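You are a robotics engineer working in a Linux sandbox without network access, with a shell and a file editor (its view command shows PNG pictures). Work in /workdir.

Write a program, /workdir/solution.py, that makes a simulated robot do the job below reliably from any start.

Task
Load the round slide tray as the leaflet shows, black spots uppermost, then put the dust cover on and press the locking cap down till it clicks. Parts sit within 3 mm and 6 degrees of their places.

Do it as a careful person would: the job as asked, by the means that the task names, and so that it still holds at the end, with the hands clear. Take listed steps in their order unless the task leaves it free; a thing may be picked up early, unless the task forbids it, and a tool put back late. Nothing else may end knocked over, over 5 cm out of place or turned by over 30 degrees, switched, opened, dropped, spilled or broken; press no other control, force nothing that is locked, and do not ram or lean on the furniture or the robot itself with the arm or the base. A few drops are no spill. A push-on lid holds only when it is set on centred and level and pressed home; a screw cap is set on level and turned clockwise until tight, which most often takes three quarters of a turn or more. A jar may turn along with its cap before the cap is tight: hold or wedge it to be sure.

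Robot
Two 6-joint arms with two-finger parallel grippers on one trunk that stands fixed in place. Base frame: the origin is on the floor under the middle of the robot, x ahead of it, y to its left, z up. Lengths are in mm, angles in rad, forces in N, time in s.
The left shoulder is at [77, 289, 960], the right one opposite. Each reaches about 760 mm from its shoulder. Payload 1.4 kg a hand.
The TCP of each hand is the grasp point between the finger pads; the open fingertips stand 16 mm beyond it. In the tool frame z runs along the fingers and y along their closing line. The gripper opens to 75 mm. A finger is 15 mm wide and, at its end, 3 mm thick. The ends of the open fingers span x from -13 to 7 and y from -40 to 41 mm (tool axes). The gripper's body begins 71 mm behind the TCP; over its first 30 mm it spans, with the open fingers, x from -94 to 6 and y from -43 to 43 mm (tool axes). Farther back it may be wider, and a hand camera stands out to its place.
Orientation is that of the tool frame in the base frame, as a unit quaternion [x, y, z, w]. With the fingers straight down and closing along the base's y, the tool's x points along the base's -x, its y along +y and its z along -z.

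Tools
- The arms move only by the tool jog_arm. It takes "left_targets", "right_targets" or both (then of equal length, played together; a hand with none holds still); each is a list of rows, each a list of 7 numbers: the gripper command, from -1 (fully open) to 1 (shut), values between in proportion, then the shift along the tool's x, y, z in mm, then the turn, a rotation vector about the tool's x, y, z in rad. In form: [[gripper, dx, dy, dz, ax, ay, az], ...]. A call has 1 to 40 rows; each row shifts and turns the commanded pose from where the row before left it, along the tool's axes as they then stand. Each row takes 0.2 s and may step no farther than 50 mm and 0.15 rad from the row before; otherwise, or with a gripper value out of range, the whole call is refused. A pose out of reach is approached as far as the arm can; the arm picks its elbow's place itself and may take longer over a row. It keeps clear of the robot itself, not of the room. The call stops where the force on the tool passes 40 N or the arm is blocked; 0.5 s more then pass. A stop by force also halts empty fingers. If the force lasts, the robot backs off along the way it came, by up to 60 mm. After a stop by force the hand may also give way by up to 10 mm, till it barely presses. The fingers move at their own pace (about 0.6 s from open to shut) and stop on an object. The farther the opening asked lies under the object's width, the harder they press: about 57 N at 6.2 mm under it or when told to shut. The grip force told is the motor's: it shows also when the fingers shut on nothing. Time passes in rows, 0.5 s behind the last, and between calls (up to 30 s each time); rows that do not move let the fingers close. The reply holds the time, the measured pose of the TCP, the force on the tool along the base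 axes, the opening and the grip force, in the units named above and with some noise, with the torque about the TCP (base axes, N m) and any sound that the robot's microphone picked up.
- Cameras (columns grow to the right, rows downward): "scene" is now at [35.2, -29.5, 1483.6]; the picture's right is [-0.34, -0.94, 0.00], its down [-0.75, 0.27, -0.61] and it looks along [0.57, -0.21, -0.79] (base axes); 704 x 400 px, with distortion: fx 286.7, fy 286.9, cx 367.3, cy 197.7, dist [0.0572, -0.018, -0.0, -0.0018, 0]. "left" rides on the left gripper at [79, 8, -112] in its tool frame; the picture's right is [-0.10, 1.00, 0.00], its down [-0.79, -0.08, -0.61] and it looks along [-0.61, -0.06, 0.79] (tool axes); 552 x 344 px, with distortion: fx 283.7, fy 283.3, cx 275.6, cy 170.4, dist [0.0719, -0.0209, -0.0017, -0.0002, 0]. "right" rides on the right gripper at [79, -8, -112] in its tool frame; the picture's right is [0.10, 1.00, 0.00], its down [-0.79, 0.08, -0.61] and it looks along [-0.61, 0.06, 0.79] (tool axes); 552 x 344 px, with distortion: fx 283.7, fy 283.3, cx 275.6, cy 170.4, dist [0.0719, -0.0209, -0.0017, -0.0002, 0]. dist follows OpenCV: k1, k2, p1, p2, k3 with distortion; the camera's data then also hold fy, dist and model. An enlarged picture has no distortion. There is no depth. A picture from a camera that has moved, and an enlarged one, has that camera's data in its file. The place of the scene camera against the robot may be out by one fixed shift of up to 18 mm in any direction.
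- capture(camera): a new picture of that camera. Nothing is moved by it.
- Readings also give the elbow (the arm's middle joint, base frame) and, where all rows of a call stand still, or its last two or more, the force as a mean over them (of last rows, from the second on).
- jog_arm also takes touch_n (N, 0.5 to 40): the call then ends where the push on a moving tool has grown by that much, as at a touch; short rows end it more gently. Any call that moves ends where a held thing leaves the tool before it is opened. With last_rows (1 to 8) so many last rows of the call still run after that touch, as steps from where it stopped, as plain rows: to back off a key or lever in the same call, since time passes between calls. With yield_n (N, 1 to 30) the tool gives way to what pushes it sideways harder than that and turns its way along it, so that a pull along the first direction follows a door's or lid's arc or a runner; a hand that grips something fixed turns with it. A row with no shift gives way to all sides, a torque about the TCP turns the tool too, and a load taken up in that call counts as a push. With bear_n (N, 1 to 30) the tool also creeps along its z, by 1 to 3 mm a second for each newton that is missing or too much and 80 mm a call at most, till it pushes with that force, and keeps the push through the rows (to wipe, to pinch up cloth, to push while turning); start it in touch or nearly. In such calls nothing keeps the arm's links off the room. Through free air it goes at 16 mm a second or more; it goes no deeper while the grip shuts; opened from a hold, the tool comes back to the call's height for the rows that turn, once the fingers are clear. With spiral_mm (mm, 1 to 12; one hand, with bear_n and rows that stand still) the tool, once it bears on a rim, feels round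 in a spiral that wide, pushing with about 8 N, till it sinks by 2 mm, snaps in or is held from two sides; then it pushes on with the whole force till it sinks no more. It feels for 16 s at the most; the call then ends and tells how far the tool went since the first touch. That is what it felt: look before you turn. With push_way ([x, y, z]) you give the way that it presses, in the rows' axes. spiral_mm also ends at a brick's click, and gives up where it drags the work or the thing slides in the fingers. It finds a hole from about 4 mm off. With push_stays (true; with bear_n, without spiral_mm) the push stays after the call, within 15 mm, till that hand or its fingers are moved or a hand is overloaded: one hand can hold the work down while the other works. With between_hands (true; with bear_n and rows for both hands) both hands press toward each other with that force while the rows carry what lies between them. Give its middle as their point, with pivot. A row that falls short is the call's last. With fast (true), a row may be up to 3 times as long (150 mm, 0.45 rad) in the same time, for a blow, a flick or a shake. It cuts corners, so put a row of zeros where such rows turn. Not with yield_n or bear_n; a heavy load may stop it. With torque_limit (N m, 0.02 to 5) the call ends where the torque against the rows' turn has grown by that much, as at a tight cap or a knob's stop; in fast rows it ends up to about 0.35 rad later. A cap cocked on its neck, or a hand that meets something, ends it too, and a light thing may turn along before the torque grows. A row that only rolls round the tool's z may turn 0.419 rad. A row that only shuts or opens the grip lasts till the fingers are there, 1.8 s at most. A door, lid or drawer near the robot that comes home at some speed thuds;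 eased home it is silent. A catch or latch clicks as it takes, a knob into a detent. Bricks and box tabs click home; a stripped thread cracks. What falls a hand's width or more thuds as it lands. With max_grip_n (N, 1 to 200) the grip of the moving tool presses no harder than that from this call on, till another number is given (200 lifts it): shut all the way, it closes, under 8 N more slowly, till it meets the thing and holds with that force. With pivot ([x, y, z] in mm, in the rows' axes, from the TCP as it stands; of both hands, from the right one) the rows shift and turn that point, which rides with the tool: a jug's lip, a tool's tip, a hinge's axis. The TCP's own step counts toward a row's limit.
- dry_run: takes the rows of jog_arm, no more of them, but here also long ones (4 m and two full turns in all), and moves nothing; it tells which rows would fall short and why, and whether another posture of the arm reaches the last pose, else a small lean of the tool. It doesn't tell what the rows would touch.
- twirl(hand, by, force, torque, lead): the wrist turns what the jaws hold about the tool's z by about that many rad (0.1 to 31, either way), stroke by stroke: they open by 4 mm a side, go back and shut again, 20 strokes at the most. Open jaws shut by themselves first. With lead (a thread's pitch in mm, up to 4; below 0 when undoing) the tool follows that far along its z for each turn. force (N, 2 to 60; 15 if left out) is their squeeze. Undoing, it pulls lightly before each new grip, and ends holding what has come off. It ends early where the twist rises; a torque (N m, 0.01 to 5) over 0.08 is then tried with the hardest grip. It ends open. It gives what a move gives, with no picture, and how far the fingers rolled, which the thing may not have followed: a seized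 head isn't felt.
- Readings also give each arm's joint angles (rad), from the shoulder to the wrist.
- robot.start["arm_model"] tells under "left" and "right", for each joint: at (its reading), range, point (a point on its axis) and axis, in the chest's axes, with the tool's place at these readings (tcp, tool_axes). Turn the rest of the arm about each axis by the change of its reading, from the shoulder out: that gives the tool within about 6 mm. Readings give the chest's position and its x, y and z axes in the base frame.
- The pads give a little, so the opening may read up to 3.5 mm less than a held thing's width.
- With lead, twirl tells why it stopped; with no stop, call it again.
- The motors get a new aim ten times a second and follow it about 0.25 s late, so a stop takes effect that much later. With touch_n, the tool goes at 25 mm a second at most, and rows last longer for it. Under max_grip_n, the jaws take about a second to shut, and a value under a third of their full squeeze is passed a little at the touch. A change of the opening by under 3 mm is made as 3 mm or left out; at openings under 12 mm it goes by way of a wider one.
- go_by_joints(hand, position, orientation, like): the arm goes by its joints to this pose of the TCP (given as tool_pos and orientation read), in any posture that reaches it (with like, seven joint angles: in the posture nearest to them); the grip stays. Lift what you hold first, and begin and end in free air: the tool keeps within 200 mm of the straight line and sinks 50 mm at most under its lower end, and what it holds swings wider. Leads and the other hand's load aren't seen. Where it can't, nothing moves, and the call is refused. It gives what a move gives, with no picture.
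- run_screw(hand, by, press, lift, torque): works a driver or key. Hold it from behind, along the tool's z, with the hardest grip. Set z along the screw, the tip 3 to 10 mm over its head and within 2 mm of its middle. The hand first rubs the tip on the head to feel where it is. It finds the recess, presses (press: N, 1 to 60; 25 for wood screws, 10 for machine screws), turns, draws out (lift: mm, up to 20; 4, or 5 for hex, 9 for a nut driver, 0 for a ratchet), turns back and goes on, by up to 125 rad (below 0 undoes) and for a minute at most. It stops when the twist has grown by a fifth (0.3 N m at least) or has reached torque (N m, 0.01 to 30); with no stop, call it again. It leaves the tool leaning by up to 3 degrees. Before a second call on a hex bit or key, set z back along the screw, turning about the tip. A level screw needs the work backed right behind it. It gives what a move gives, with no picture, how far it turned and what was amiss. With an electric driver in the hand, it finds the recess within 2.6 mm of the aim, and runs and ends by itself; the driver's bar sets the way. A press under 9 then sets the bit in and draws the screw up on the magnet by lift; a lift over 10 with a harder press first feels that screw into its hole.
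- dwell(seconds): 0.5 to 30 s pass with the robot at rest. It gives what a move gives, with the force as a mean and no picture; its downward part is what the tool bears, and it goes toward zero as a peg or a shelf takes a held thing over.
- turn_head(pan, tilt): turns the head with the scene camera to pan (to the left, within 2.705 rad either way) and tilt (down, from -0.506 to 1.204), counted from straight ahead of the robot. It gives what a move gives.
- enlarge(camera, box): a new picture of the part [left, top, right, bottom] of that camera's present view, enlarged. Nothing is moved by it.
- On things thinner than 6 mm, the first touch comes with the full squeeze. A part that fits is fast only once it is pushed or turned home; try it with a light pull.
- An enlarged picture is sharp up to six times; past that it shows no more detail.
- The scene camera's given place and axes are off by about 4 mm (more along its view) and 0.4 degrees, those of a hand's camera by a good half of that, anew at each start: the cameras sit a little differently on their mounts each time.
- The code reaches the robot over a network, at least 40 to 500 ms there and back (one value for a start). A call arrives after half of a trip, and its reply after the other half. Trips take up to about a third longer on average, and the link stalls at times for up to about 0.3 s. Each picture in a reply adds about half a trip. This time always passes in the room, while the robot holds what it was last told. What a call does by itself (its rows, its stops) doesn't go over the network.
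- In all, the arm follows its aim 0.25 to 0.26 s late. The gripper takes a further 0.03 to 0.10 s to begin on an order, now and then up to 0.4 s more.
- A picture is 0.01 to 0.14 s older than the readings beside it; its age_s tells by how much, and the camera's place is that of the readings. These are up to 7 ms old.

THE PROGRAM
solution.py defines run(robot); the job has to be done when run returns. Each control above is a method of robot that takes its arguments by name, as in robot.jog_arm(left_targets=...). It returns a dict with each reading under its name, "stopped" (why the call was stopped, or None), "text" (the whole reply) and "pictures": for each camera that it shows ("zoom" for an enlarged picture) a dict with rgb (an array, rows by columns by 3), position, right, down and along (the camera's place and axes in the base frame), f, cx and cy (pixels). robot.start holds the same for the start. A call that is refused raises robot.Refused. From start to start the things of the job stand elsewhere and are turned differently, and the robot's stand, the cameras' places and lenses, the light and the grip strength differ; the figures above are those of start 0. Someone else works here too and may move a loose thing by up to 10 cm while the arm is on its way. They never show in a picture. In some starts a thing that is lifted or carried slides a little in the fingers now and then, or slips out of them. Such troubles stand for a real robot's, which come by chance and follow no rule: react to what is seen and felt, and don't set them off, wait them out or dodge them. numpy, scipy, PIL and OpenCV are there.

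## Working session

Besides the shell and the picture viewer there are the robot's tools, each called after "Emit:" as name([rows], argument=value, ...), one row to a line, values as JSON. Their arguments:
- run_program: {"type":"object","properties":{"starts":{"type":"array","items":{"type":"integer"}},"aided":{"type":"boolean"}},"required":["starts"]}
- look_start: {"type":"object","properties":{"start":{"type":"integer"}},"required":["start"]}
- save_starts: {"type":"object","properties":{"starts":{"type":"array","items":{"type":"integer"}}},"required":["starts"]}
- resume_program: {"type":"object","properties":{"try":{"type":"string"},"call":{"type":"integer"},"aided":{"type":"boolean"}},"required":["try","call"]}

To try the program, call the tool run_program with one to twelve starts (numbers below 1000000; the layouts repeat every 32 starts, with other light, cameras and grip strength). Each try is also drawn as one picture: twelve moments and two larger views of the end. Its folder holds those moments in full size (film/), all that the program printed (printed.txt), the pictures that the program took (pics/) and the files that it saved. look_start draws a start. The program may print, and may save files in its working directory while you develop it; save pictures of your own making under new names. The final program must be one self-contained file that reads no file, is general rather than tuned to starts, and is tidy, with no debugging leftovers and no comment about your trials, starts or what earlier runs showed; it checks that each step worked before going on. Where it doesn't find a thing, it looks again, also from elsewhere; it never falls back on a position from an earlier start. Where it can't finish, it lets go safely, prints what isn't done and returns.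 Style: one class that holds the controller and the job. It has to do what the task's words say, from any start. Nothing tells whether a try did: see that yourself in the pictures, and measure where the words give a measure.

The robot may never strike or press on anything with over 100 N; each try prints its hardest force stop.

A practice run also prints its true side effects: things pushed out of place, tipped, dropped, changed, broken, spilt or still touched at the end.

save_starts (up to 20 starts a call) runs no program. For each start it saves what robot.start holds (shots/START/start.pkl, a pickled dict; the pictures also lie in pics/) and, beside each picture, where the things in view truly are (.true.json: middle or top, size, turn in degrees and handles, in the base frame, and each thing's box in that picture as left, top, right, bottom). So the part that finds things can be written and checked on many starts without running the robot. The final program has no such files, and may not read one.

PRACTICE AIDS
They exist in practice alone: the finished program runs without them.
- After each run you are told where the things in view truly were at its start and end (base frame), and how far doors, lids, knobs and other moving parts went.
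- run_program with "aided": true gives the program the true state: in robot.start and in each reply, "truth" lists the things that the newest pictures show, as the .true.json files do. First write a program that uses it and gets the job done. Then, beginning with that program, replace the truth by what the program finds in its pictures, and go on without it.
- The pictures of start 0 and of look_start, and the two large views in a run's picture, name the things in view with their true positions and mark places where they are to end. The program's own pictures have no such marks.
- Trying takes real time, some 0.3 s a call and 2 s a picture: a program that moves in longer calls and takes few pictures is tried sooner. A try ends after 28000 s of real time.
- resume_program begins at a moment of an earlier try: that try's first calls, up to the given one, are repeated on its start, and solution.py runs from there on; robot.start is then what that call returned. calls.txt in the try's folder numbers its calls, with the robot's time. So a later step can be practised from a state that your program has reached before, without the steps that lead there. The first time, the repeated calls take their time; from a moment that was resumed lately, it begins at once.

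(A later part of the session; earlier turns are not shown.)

```bash
cd /workdir; ls; ls dev; cat dev/build.sh; cat dev/p1_geom.py
```

```text
dev
pics
runs
shots
solution.py
start0
__pycache__
base.py
build.sh
cal5.pkl
data.py
kin.py
mont.py
p1_geom.py
p2_models.py
p3_arm.py
p4_ctrl.py
sag.pkl
show.py
sol.py
sol_v1.py
t1.py
t10.py
t11.py
t12.py
t13.py
t14.py
t15.py
t16.py
t17.py
t18.py
t2.py
t3.py
t4.py
t5.py
t6.py
t7.py
t8.py
t9.py
vis.py
wrap.py
cd /workdir/dev; cat p[0-9]_*.py > sol.py
"""Load the round slide tray, put its dust cover on and click the locking cap home.

Lengths are in mm and angles in rad; a pose is a 4 x 4 matrix. The arms are soft and their
readings are some degrees off, so every grasp and every placing is aimed by fitting a model
of the part to a picture from the camera of the hand that does it.
"""
import math
from types import SimpleNamespace

import cv2
import numpy as np
from scipy.optimize import linear_sum_assignment
from scipy.spatial.transform import Rotation

# The leaflet's order, clockwise from the red mark.
ORDER = ("blue", "yellow", "red", "white", "green", "orange", "purple", "pink")

# Sizes of the parts; heights count from the table.
TABLE = 740.0
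SLIDE, SLIDE_THICK = 50.0, 3.0
TRAY_R, TRAY_TOP, RIM_R, RIM_TOP = 88.0, 30.0, 83.0, 32.0
SLOT_R, SLOT_HALF, SLOT_FLOOR, PITCH = 57.0, 2.05, 6.0, math.pi / 6
HUB_R, HUB_TOP, PIN_R, PIN_TOP = 19.8, 56.0, 6.0, 88.0
RACK_PITCH, RACK_TOP, RACK_HALF, RACK_FLOOR, RACK_GAP = 36.0, 22.0, 33.0, 6.0, 4.6
COVER_R, COVER_TOP, KNOB_R, KNOB_TOP = 92.2, 18.0, 18.0, 34.0
CAP_R, CAP_TOP = 12.7, 20.0

# The tints that edges are sought by; an edge's layer is its tint's number here, 0 is brightness.
TINTS = {"bright": None, "blue": (36, 66, 142), "yellow": (209, 180, 50), "red": (130, 23, 20),
         "white": (220, 215, 215), "green": (46, 110, 58), "orange": (180, 92, 34), "purple": (88, 48, 132),
         "pink": (208, 134, 157), "any": None, "clear": (122, 118, 116), "wood": (163, 127, 89)}
LAYERS = list(TINTS)

X, Y, Z = np.eye(3)
DEG = math.pi / 180
PROBE = np.array([0.1] * 3 + [0.001] * 3)


# ---------------------------------------------------------------- geometry

def turn(vector):
    return cv2.Rodrigues(np.asarray(vector, float))[0]


def turn_of(rotation):
    return Rotation.from_matrix(rotation).as_rotvec()


def frame(place=(0, 0, 0), rotation=np.eye(3)):
    pose = np.eye(4)
    pose[:3, :3], pose[:3, 3] = rotation, place
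    return pose


def nudge(step):
    """The pose of a small shift and turn, given as six numbers."""
    return frame(step[:3], turn(step[3:6]))


def step_of(pose):
    return np.r_[pose[:3, 3], turn_of(pose[:3, :3])]


def inverse(pose):
    return frame(-pose[:3, :3].T @ pose[:3, 3], pose[:3, :3].T)


def apply(pose, points):
    return np.asarray(points, float) @ pose[:3, :3].T + pose[:3, 3]


def upright(place, yaw=0.0):
    return frame(place, turn(Z * yaw))


def raised(pose, height):
    return frame(Z * height) @ pose


def backed(pose, length):
    """A tool's pose, drawn back along its fingers."""
    return pose @ frame(-Z * length)


def heading(vector):
    return math.atan2(vector[1], vector[0])


def wrap(angle):
    return (angle + math.pi) % math.tau - math.pi


def unit(vector):
    return vector / np.linalg.norm(vector, axis=-1, keepdims=True)


def radial(angles):
    return np.stack([np.cos(angles), np.sin(angles), np.zeros_like(angles)], -1)


def pointing(azimuth, tilt):
    """Fingers down, then leant by tilt so that they point towards azimuth."""
    return turn(Z * azimuth) @ turn(-Y * tilt) @ np.diag([-1.0, 1.0, -1.0])


def square(rotation):
    u, _, v = np.linalg.svd(rotation)
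    return u @ v


# ---------------------------------------------------------------- cameras

def make_view(picture):
    axes = square(np.c_[picture["right"], picture["down"], picture["along"]])
    return SimpleNamespace(
        rgb=picture["rgb"], pose=frame(picture["position"], axes),
        f=np.array([picture["f"], picture.get("fy", picture["f"])]),
        c=np.array([picture["cx"], picture["cy"]]),
        dist=np.array(picture.get("dist", np.zeros(5)), float),
        smooth=cv2.GaussianBlur(picture["rgb"].astype(np.float32), (0, 0), 0.7),
        clear=np.ones(picture["rgb"].shape[:2], np.uint8), layers={})


def hue(rgb):
    """A colour's shares of red, green and blue; the darkest count as grey."""
    rgb = np.asarray(rgb, np.float32) + 5
    return rgb / rgb.sum(-1, keepdims=True)


def layer(view, name):
    """A picture's brightness (1 if well lit), or its likeness (0 to 1) to a tint or to any but wood."""
    if name not in view.layers:
        value = view.smooth.max(2)
        if name == "bright":
            image = value / np.percentile(value, 70)
        elif name == "any":
            image = 1 - layer(view, "wood")
        else:
            tint = hue(TINTS[name])
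            apart = max(0.11, np.linalg.norm(tint - hue(TINTS["wood"])))
            lit = np.clip((value - 50) / (150 if name == "white" else 30), 0, 1) if apart < 0.13 else 1
            image = np.exp(-np.square(hue(view.smooth) - tint).sum(2) / (0.7 * apart) ** 2) * lit
        view.layers[name] = image.astype(np.float32)
    return view.layers[name]


def project(view, points):
    local = (np.asarray(points, float) - view.pose[:3, 3]) @ view.pose[:3, :3]
    depth = np.maximum(local[..., 2], 1.0)
    x, y = local[..., 0] / depth, local[..., 1] / depth
    k1, k2, p1, p2, k3 = view.dist
    r = np.minimum(x * x + y * y, 2.4)
    gain = 1 + r * (k1 + r * (k2 + r * k3))
    return np.stack([x * gain + 2 * p1 * x * y + p2 * (r + 2 * x * x),
                     y * gain + p1 * (r + 2 * y * y) + 2 * p2 * x * y], -1) * view.f + view.c


def on_level(view, pixels, height):
    """Where the rays through these pixels meet a level plane."""
    matrix = np.array([[view.f[0], 0, view.c[0]], [0, view.f[1], view.c[1]], [0, 0, 1]])
    flat = cv2.undistortPoints(np.asarray(pixels, float).reshape(-1, 1, 2), matrix, view.dist)
    rays = np.c_[flat.reshape(-1, 2), np.ones(len(flat))] @ view.pose[:3, :3].T
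    return view.pose[:3, 3] + rays * ((height - view.pose[2, 3]) / rays[:, 2:])


def sample(image, pixels, method=cv2.INTER_LINEAR):
    """The picture's values at these pixels; 0 outside of it."""
    pixels = np.asarray(pixels, np.float32)
    if not pixels.size:
        return np.zeros(pixels.shape[:-1] + image.shape[2:], image.dtype)
    rows = pixels.reshape(len(pixels), -1, 2)
    return cv2.remap(image, rows, None, method).reshape(pixels.shape[:-1] + image.shape[2:])


def in_sight(view, points):
    return sample(view.clear, project(view, points), cv2.INTER_NEAREST) > 0


def hand_pieces(width):
    """Corners of the convex pieces of a gripper that is open so wide, in its tool frame."""
    outline = ((16, -7, 3), (0, -19, 7), (-40, -55, 18), (-66, -97, 25))
    pieces = [np.array([(x, side * (width / 2 + y), z) for z, back, thick in outline[i:i + 2]
                        for x in (6, back) for y in (0, thick)])
              for side in (1, -1) for i in range(3)]
    reach = max(52, width / 2 + 25)
    pieces.append(np.array([(x, y, z) for x in (-97, 10) for y in (-reach, reach) for z in (-62, -95)]))
    return pieces


def blank(view, points, margin):
    """Mark the outline round these points as hidden."""
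    hull = cv2.convexHull(np.clip(project(view, points), -4000, 4000).astype(np.int32))
    cv2.fillConvexPoly(view.clear, hull, 0)
    if margin:
        cv2.polylines(view.clear, [hull], True, 0, 2 * margin)


# ---------------------------------------------------------------- fitting edges

def edge_set(points, along, rising, tint="bright"):
    """Points on edges, each with the edge's direction and the side on which its layer rises."""
    points = np.asarray(points, float).reshape(-1, 3)
    spread = [np.broadcast_to(v, points.shape) for v in (along, rising)]
    return np.c_[points, spread[0], spread[1], np.full(len(points), LAYERS.index(tint))]


def edge_normals(view, pose, edges):
    """Where the edge points lie in the picture, and which way their layers rise there."""
    points = apply(pose, edges[:, :3])
    pixels = project(view, points)
    along = unit(project(view, points + 0.5 * edges[:, 3:6] @ pose[:3, :3].T) - pixels + 1e-9)
    normal = np.c_[-along[:, 1], along[:, 0]]
    rising = project(view, points + 0.5 * edges[:, 6:9] @ pose[:3, :3].T) - pixels
    return pixels, normal * np.where((rising * normal).sum(1) < 0, -1, 1)[:, None]


def seek_edges(view, pose, edges, reach):
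    """Search across each edge for the sharpest step at which its layer rises."""
    pixels, normal = edge_normals(view, pose, edges)
    offsets = np.arange(-reach - 1, reach + 1.01, 0.5)
    path = pixels[:, None] + offsets[:, None] * normal[:, None]
    rise, gate = np.zeros((2, len(edges), len(offsets) - 2))
    for index in np.unique(edges[:, 9]).astype(int):
        chosen, image = edges[:, 9] == index, layer(view, LAYERS[index])
        if index == 0:
            profile = sample(image, path[chosen])
            rise[chosen], gate[chosen] = profile[:, 2:] - profile[:, :-2], 1
        else:
            profile, inner, step = sample(view.smooth, path[chosen]) / 220, path[chosen, 1:-1], normal[chosen, None]
            rise[chosen] = np.linalg.norm(profile[:, 2:] - profile[:, :-2], axis=2)
            gate[chosen] = np.clip(2.5 * (sample(image, inner + 1.6 * step) - sample(image, inner - 2.2 * step)), 0, 1)
    clear = sample(view.clear, path, cv2.INTER_NEAREST) > 0
    rise[~(clear[:, 2:] & clear[:, :-2])] = -1
    peaks = (rise[:, 1:-1] >= np.maximum(rise[:, :-2], rise[:, 2:])) & (np.minimum(rise[:, :-2], rise[:, 2:]) > 0)
    merit = peaks * rise[:, 1:-1] * gate[:, 1:-1]
    rows, best = np.arange(len(edges)), (merit * (1 - 0.35 * (offsets[2:-2] / reach) ** 2)).argmax(1)
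    low, top, high = (rise[rows, best + i] for i in range(3))
    offset = offsets[best + 2] + 0.25 * (low - high) / np.minimum(low - 2 * top + high, -1e-9)
    seen = clear[:, len(offsets) // 2]
    found = seen & (merit[rows, best] > np.where(edges[:, 9] == 0, 0.035, 0.012))
    return pixels + np.where(found, offset, 0)[:, None] * normal, normal, found, seen


def fit_edges(view, pose, model, reaches, expected, weight):
    """Move a pose until the model's edges lie on the picture's.

    model(eye) gives the edges seen from a point of the thing's frame; weight (6 x 6) holds the
    pose to the expected one. Blur may move all edges alike, which is fitted too. The result
    tells how many edge points agree, what share that is of those in sight, and how firmly they
    fix each of the six directions.
    """
    nudges = [nudge(row) for row in np.diag(PROBE)]
    for reach in reaches:
        edges = model(apply(inverse(pose), view.pose[:3, 3]))
        targets, normal, found, seen = seek_edges(view, pose, edges, reach)
        if found.sum() < 8:
            return SimpleNamespace(pose=pose, agree=0, share=0.0, seen=seen.sum())
        points, targets, normal = edges[found, :3], targets[found], normal[found]

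        def misses(trial):
            return ((project(view, apply(trial, points)) - targets) * normal).sum(1)

        scale, blur = max(0.7, reach / 3.5), 0.0
        for soft in (2 * scale, 1.4 * scale, scale, scale):
            miss = misses(pose)
            slope = np.stack([misses(pose @ small) - miss for small in nudges], 1) / PROBE
            trust = 1 / (soft * (1 + ((miss - blur) / soft) ** 2)) ** 2
            common = trust / (trust.sum() + 0.4 ** -2)
            blur = common @ miss
            firmness = slope.T @ (trust[:, None] * (slope - common @ slope))
            pull = slope.T @ (trust * (miss - blur)) + weight @ step_of(inverse(expected) @ pose)
            pose = pose @ nudge(-np.linalg.solve(firmness + weight, pull))
    agree = int((np.abs(misses(pose) - np.clip(blur, -0.5, 0.5)) < 0.9).sum())
    return SimpleNamespace(pose=pose, agree=agree, share=agree / seen.sum(), seen=seen.sum(), firmness=firmness)


def likely_shifts(view, pose, model, spread, count):
    """Poses within this spread (6 x 6) that move the whole outline onto the picture's edges."""
    edges = model(apply(inverse(pose), view.pose[:3, 3]))
    edges = edges[::max(1, len(edges) // 160)]
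    pixels, normal = edge_normals(view, pose, edges)
    middle = edges[:, :3].mean(0)
    slope = np.stack([project(view, apply(pose @ nudge(row), middle)) - project(view, apply(pose, middle))
                      for row in np.diag(PROBE)], 1) / PROBE
    scatter = slope @ spread @ slope.T
    reach = int(min(90, 3.2 * math.sqrt(scatter.diagonal().max()))) // 2 * 2 + 2
    steps = np.arange(-reach, reach + 1, 2)
    shifts = np.stack(np.meshgrid(steps, steps, indexing="ij"), -1)
    places = np.rint(pixels).astype(int) + shifts[:, :, None]
    column = np.clip(places[..., 0], 0, view.clear.shape[1] - 1)
    row = np.clip(places[..., 1], 0, view.clear.shape[0] - 1)
    clear = cv2.erode(view.clear, np.ones((5, 5)), borderValue=0)
    score = np.zeros(shifts.shape[:2], np.float32)
    for index in np.unique(edges[:, 9]).astype(int):
        chosen = edges[:, 9] == index
        down, right = (g * clear for g in np.gradient(cv2.GaussianBlur(layer(view, LAYERS[index]), (0, 0), 1.6)))
        at = row[..., chosen], column[..., chosen]
        score += np.tanh(20 * (right[at] * normal[chosen, 0] + down[at] * normal[chosen, 1])).sum(-1)
    tops = score >= cv2.dilate(score, np.ones((5, 5)))
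    best = shifts[tops][np.argsort(-score[tops])[:count]]
    return [pose @ nudge(spread @ slope.T @ np.linalg.solve(scatter, shift)) for shift in best]


def match(view, expected, model, spread, good=0.75):
    """The best fit of a model within this spread (6 x 6) of its expected pose."""
    weight = np.linalg.inv(spread)
    fits = [fit_edges(view, expected, model, (6, 4, 3, 2), expected, weight)]
    if fits[0].share < good:
        fits += [fit_edges(view, start, model, (9, 7, 5, 4, 3, 2, 2), expected, weight)
                 for start in likely_shifts(view, expected, model, spread, 5)]
    return max(fits, key=lambda fit: fit.agree * fit.share)


def behind_post(points, eye, radius, top):
    """Whether an upright post on the frame's origin hides these points."""
    way = eye - points
    last = np.clip((top - points[:, 2]) / np.maximum(way[:, 2], 1e-6), 0, 1)
    nearest = np.clip(-(points[:, :2] * way[:, :2]).sum(1) / (way[:, :2] ** 2).sum(1), 0, last)
    gap = np.linalg.norm(points[:, :2] + nearest[:, None] * way[:, :2], axis=1)
    return (gap < radius) & (points[:, 2] < top)


def behind_slide(points, eye, slide, margin=2.0):
    """Whether a slide (thin along its y) hides these points."""
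    back = inverse(slide)
    points, eye = apply(back, points), apply(back, eye)
    half = np.array([SLIDE, SLIDE_THICK, SLIDE]) / 2 + margin
    way = eye - points + 1e-9
    first, second = (-half - points) / way, (half - points) / way
    enter, leave = np.minimum(first, second).max(1), np.maximum(first, second).min(1)
    return (enter < leave) & (leave > 0) & (enter < 1)


def post_sides(eye, radius, heights, outward=1, tint="bright"):
    """The two upright outlines of a post on the frame's origin."""
    spread = math.acos(min(1.0, radius / math.hypot(eye[0], eye[1])))
    sides = radial(heading(eye) + np.array([spread, -spread]))
    return np.vstack([edge_set(side * radius + np.outer(heights, Z), Z, outward * side, tint) for side in sides])


def ring_edges(eye, radius, height, facing, count=72, outward=1, tint="bright"):
    """The part of a level ring whose outside faces the eye by a cosine within this range."""
    out = radial((np.arange(count) + 0.5) * math.tau / count)
    cosine = (unit((eye - out * radius) * [1, 1, 0]) * out).sum(1)
    out = out[(cosine >= facing[0]) & (cosine <= facing[1])]
    return edge_set(out * radius + Z * height, np.cross(Z, out), outward * out, tint)


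# ---------------------------------------------------------------- the tray

def seat(slot):
    """Where a slide stands in the tray's frame; slot 0 is the first, and x points to the hub."""
    return upright(radial(np.array(-slot * PITCH)) * SLOT_R + Z * (SLOT_FLOOR + SLIDE / 2), math.pi - slot * PITCH)


def tray_edges(eye, loaded=()):
    parts = [ring_edges(eye, TRAY_R, RIM_TOP, (-1, -0.1)), ring_edges(eye, TRAY_R, 0, (0.4, 1), 48)]
    for slot in range(12):
        out = radial(np.array(-slot * PITCH))
        across = np.cross(Z, out)
        slant = eye @ across / max(eye[2] - TRAY_TOP, 1.0)
        line = np.outer(np.arange(36.0, 78, 4), out)
        for side in (1, -1) if slot not in loaded else ():
            if side * slant > 0.59:
                parts.append(edge_set(line + side * 3.4 * across + Z * TRAY_TOP, out, side * across))
            elif side * slant > -1.1:
                parts.append(edge_set(line + side * SLOT_HALF * across + Z * 27.7, out, side * across))
        if eye @ out > 31.2 - 0.5 * (eye[2] - TRAY_TOP):
            parts.append(edge_set(31.2 * out + np.outer([-5.5, 5.5], across) + Z * TRAY_TOP, across, out))
        out = radial(np.array((0.5 - slot) * PITCH))
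        across = np.cross(Z, out)
        chord = 81.8 * out + np.outer([-10.0, -5, 0, 5, 10], across) + Z * TRAY_TOP
        lip = chord + (eye - chord) * (RIM_TOP - TRAY_TOP) / max(eye[2] - TRAY_TOP, 1.0)
        hidden = np.linalg.norm(lip[:, :2], axis=1) > RIM_R
        lip = unit(lip[hidden] * [1, 1, 0])
        parts += [edge_set(chord[~hidden], across, -out), edge_set(lip * RIM_R + Z * RIM_TOP, np.cross(Z, lip), -lip)]
    edges = np.vstack(parts)
    edges = edges[~behind_post(edges[:, :3], eye, HUB_R + 2, HUB_TOP + 2)]
    edges = np.vstack([edges, ring_edges(eye, HUB_R, HUB_TOP, (-1, -0.3), 36), post_sides(eye, HUB_R, [44, 48, 52])])
    hidden = behind_post(edges[:, :3], eye, PIN_R + 2, PIN_TOP + 2)
    for slot in loaded:
        hidden |= behind_slide(edges[:, :3], eye, seat(slot))
    return edges[~hidden]
```

```bash
cd /workdir; cat dev/p2_models.py dev/p3_arm.py
```

```text
# ---------------------------------------------------------------- slides, rack, cover and cap

def slide_edges(eye, colour):
    """The outline of a slide, which is thin along its y."""
    half, axes, parts = np.array([SLIDE, SLIDE_THICK, SLIDE]) / 2, np.eye(3), []
    for along in range(3):
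        first, second = (along + 1) % 3, (along + 2) % 3
        line = np.outer([-0.6, 0, 0.6] if along == 1 else np.arange(-22.5, 23, 3), axes[along])
        for one, other in ((1, 1), (1, -1), (-1, 1), (-1, -1)):
            shown = one * eye[first] > half[first], other * eye[second] > half[second]
            if shown[0] != shown[1]:
                corner = one * half[first] * axes[first] + other * half[second] * axes[second]
                inward = -other * axes[second] if shown[0] else -one * axes[first]
                parts.append(edge_set(line + corner, axes[along], inward, colour))
    return np.vstack(parts)


def moved(pose, edges):
    return np.c_[apply(pose, edges[:, :3]), edges[:, 3:6] @ pose[:3, :3].T, edges[:, 6:9] @ pose[:3, :3].T, edges[:, 9]]


def berth(index):
    """Where a slide stands in the rack's frame, whose y runs along the row."""
    return frame([0, (index - 3.5) * RACK_PITCH, RACK_FLOOR + SLIDE / 2])


def rack_edges(eye, racked):
    """The rack's slots and the slides in it; racked gives the tint for each slot that has one."""
    near = math.copysign(RACK_HALF, eye[0])
    parts = []
    for index in range(8):
        for side in (1, -1):
            y = berth(index)[1, 3] + side * RACK_GAP / 2
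            tops = [-30.0, 30.0] if index in racked else np.arange(-30, 31, 7.5)
            parts.append(edge_set([(x, y, RACK_TOP) for x in tops], X, side * Y))
            if abs(eye[0]) > RACK_HALF + 0.25 * eye[2]:
                parts.append(edge_set([(near, y, z) for z in (10, 14, 18)], Z, side * Y))
    for index, tint in racked.items():
        edges = moved(berth(index), slide_edges(eye - berth(index)[:3, 3], tint))
        parts.append(edges[edges[:, 2] > RACK_TOP + 2][::2])
    edges = np.vstack(parts)
    for index in racked:
        own = np.abs(edges[:, 1] - berth(index)[1, 3]) < SLIDE_THICK / 2 + 0.1
        edges = edges[own | ~behind_slide(edges[:, :3], eye, berth(index), 1.0)]
    return edges


def drum_edges(eye, radius, bottom, top, count, tint):
    """The outline of an upright drum of this tint."""
    heights = np.linspace(bottom, top, 6)[1:-1]
    far, near = (top, bottom) if eye[2] > top else (bottom, top)
    return np.vstack([ring_edges(eye, radius, far, (-1, -0.15), count, -1, tint),
                      ring_edges(eye, radius, near, (0.15, 1), count, -1, tint),
                      post_sides(eye, radius, heights, -1, tint)])


def cover_edges(eye):
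    return drum_edges(eye, COVER_R, 0, COVER_TOP, 96, "clear")


def cap_edges(eye):
    return drum_edges(eye, CAP_R, 0.6, CAP_TOP - 0.5, 36, "red")


def corners(thing):
    """The corners of a box round a thing, in its frame."""
    x, y, low, high = {"tray": (TRAY_R, TRAY_R, 0, HUB_TOP), "rack": (RACK_HALF, 142, 0, RACK_FLOOR + SLIDE),
                       "cover": (COVER_R, COVER_R, 0, COVER_TOP), "cap": (CAP_R, CAP_R, 0, CAP_TOP)
                       }.get(thing, (SLIDE / 2, SLIDE_THICK / 2, -SLIDE / 2, SLIDE / 2))
    return np.array([(a, b, c) for a in (-x, x) for b in (-y, y) for c in (low, high)])


# ---------------------------------------------------------------- searching the table

def ring(radius, height, count=16):
    return radial(np.arange(count) * math.tau / count) * radius + Z * height


def pattern(thing, racked=()):
    """What a thing on the table looks like from afar: (layer, points, weight), and the turns to try."""
    if thing == "tray":
        return [("bright", ring(84, RIM_TOP), -1.5), ("bright", ring(22, TRAY_TOP, 8), -0.7),
                ("wood", ring(60, TRAY_TOP), -1), ("wood", ring(120, 0), 1), ("bright", ring(60, TRAY_TOP), 0.7)], [0]
    if thing == "cover":
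        return [("clear", np.vstack([ring(45, COVER_TOP, 8), ring(80, COVER_TOP)]), 1), ("wood", ring(112, 0), 1),
                ("wood", ring(80, COVER_TOP), -0.5), ("clear", ring(112, 0), -1)], [0]
    if thing == "cap":
        return [("red", ring(6, CAP_TOP - 4, 6), 1.5), ("wood", ring(32, 0, 12), 1), ("red", ring(32, 0, 12), -1)], [0]
    if thing != "rack":
        return [(thing, ring(22, SLIDE_THICK), 2), (thing, ring(45, 0), -2), ("wood", ring(45, 0), 0.3)], [0]
    around = [(x, y, 0) for x in (-62, 62) for y in np.linspace(-140, 140, 6)]
    around += [(x, y, 0) for x in (-20, 20) for y in (-158, 158)]
    slots = [(x, (i - 3.5) * RACK_PITCH, RACK_TOP) for i in range(8) for x in (-28, 0, 28)]
    blocks = [(x, (i - 3) * RACK_PITCH, RACK_TOP) for i in range(7) for x in (-28, 28)]
    parts = [("wood", around, 3), ("bright", slots, -2), ("bright", blocks, 1), ("wood", blocks, 1)]
    parts += [(tint, apply(berth(i), [(x, 0, 22) for x in (-18, 0, 18)]), 0.2) for i, tint in racked.items()]
    return parts, np.arange(-90, 90 if "any" in racked.values() else 270, 3) * DEG


def search(view, parts, yaws, centre, half, count, cell=3.0):
    """The poses, best first, at which a pattern matches within a square on the table."""
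    edge = int(160 / cell)
    steps = (np.arange(2 * (int(half / cell) + edge) + 1) - int(half / cell) - edge) * cell
    grid = np.stack(np.meshgrid(centre[0] + steps, centre[1] + steps, [centre[2]], indexing="ij"), -1)[:, :, 0]
    size, maps = len(steps) - 2 * edge, {}
    for name, points, _ in parts:
        for height in {round(point[2]) for point in points}:
            if (name, height) not in maps:
                image = np.minimum(layer(view, name), 1.0)
                maps[name, height] = cv2.GaussianBlur(sample(image, project(view, grid + Z * height)), (0, 0), 0.7)
    best, best_yaw = np.full((size, size), -9, np.float32), np.zeros((size, size))
    for yaw in yaws:
        score = np.zeros((size, size), np.float32)
        for name, points, weight in parts:
            for point in apply(upright(0 * Z, yaw), points):
                row, column = np.rint(point[:2] / cell).astype(int) + edge
                score += weight / len(points) * maps[name, round(point[2])][row:row + size, column:column + size]
        best_yaw[score > best] = yaw
        best = np.maximum(best, score)
    grid = grid[edge:-edge, edge:-edge]
    tops = (best >= cv2.dilate(best, np.ones((13, 13)))) & in_sight(view, grid)
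    return [upright(grid[tops][i], best_yaw[tops][i]) for i in np.argsort(-best[tops])[:count]]


def tinted(view, tint, points):
    """How much of a tint the picture shows at those of these points that are in sight."""
    seen = in_sight(view, points)
    return sample(layer(view, tint), project(view, points))[seen].mean() if seen.any() else 0.0


def slide_shows(view, pose, colour):
    """How much of its colour a slide with this pose shows along its top."""
    return tinted(view, colour, apply(pose, [(x, 0, SLIDE / 2 - 0.7) for x in np.linspace(-20, 20, 9)]))


def tray_steps(view, pose, loaded):
    """By how many slots this pose of the tray must be turned to have the red mark and the slides right."""
    mark = np.vstack([radial(np.array([0.3, 0.5, 0.7]) * PITCH) * r for r in (48, 56, 64)]) + Z * TRAY_TOP
    scores = []
    for steps in range(12):
        trial = pose @ upright(0 * Z, steps * PITCH)
        eye, points = apply(inverse(trial), view.pose[:3, 3]), mark
        for slot in loaded:
            points = points[~behind_slide(points, eye, seat(slot))]
        scores.append(tinted(view, "red", apply(trial, points)) * len(points) / 4.5 + 0.7 * (steps == 0)
                      + sum(slide_shows(view, trial @ seat(slot), ORDER[slot]) for slot in loaded))
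    return int(np.argmax(scores))


# ---------------------------------------------------------------- the arms

JOINTS = [0, 1, 3, 4, 5, 6]

# The point of the tool that takes hold.
PINCH = np.array([0.0, 0.0, 11.0])
# Balls (x, y, z, radius) that enclose a hand with its camera and wrist, in the tool frame.
HAND_BALLS = np.array([(-3, 0, 0, 14), (-25, 0, -35, 32), (-44, 0, -85, 56), (-44, 0, -140, 45), (-44, 0, -190, 50),
                       (-44, 0, -240, 50), (35, 0, -120, 22), (79, 0, -112, 20)], float)
# The front corner of the plate that the arms stand on.
PLATE = np.array([152.0, 405.0, 900.0])


def make_arm(start, hand):
    model = start["arm_model"][hand]
    chest = frame(start["chest position"], square(np.array(start["chest axes"]).T))
    return SimpleNamespace(
        at=np.array(model["at"])[JOINTS], limits=np.array(model["range"])[JOINTS],
        points=apply(chest, np.array(model["point"])[JOINTS]),
        axes=unit(np.array(model["axis"])[JOINTS]) @ chest[:3, :3].T,
        tool=chest @ frame(model["tcp"], square(np.array(model["tool_axes"]).T)))


def forward(arm, joints):
    """The tool's pose, and how it shifts and turns with each joint."""
    pose, points, axes = np.eye(4), np.zeros((6, 3)), np.zeros((6, 3))
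    for i, (point, axis) in enumerate(zip(arm.points, arm.axes)):
        points[i], axes[i] = apply(pose, point), pose[:3, :3] @ axis
        rotation = turn(axis * (joints[i] - arm.at[i]))
        pose = pose @ frame(point - rotation @ point, rotation)
    pose = pose @ arm.tool
    return pose, np.vstack([np.cross(axes, pose[:3, 3] - points).T, axes.T])


def solve_joints(arm, pose, guess=None):
    """Joint angles for a pose of the tool, with the elbow up; None if it is out of reach."""
    if guess is None:
        guess = [heading(pose[:3, 3] - arm.points[0]) * arm.axes[0, 2], 0.8, 1.2, 0.7, 1.57, 0.0]
    joints, scale = np.array(guess, float), np.array([1.0] * 3 + [200.0] * 3)
    for _ in range(30):
        now, slope = forward(arm, joints)
        miss = np.r_[pose[:3, 3] - now[:3, 3], turn_of(pose[:3, :3] @ now[:3, :3].T)] * scale
        if np.linalg.norm(miss) < 0.05:
            return joints
        slope = slope * scale[:, None]
        step = np.linalg.solve(slope.T @ slope + 20 * np.eye(6), slope.T @ miss)
        joints = joints + step * min(1, 0.5 / np.abs(step).max())
        joints[2] = max(joints[2], 0.28)
    return None


def hand_gap(first, second):
    """The free space between two hands with these poses."""
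    apart = np.linalg.norm(apply(first, HAND_BALLS[:, :3])[:, None] - apply(second, HAND_BALLS[:, :3]), axis=2)
    return (apart - HAND_BALLS[:, 3:] - HAND_BALLS[:, 3]).min()


def taking(point, azimuth, tilt):
    """The pose of a tool that takes hold at this point."""
    return frame(point, pointing(azimuth, tilt)) @ frame(-PINCH)


def eased(count):
    """Shares of a way, in so many steps, with a soft start and end."""
    even = np.arange(1, count + 1) / count
    return even if count < 3 else 0.35 * even + 0.65 * (1 - np.cos(math.pi * even)) / 2


def between(first, last, share):
    step = step_of(inverse(first) @ last)
    return first @ nudge(step * share)
```

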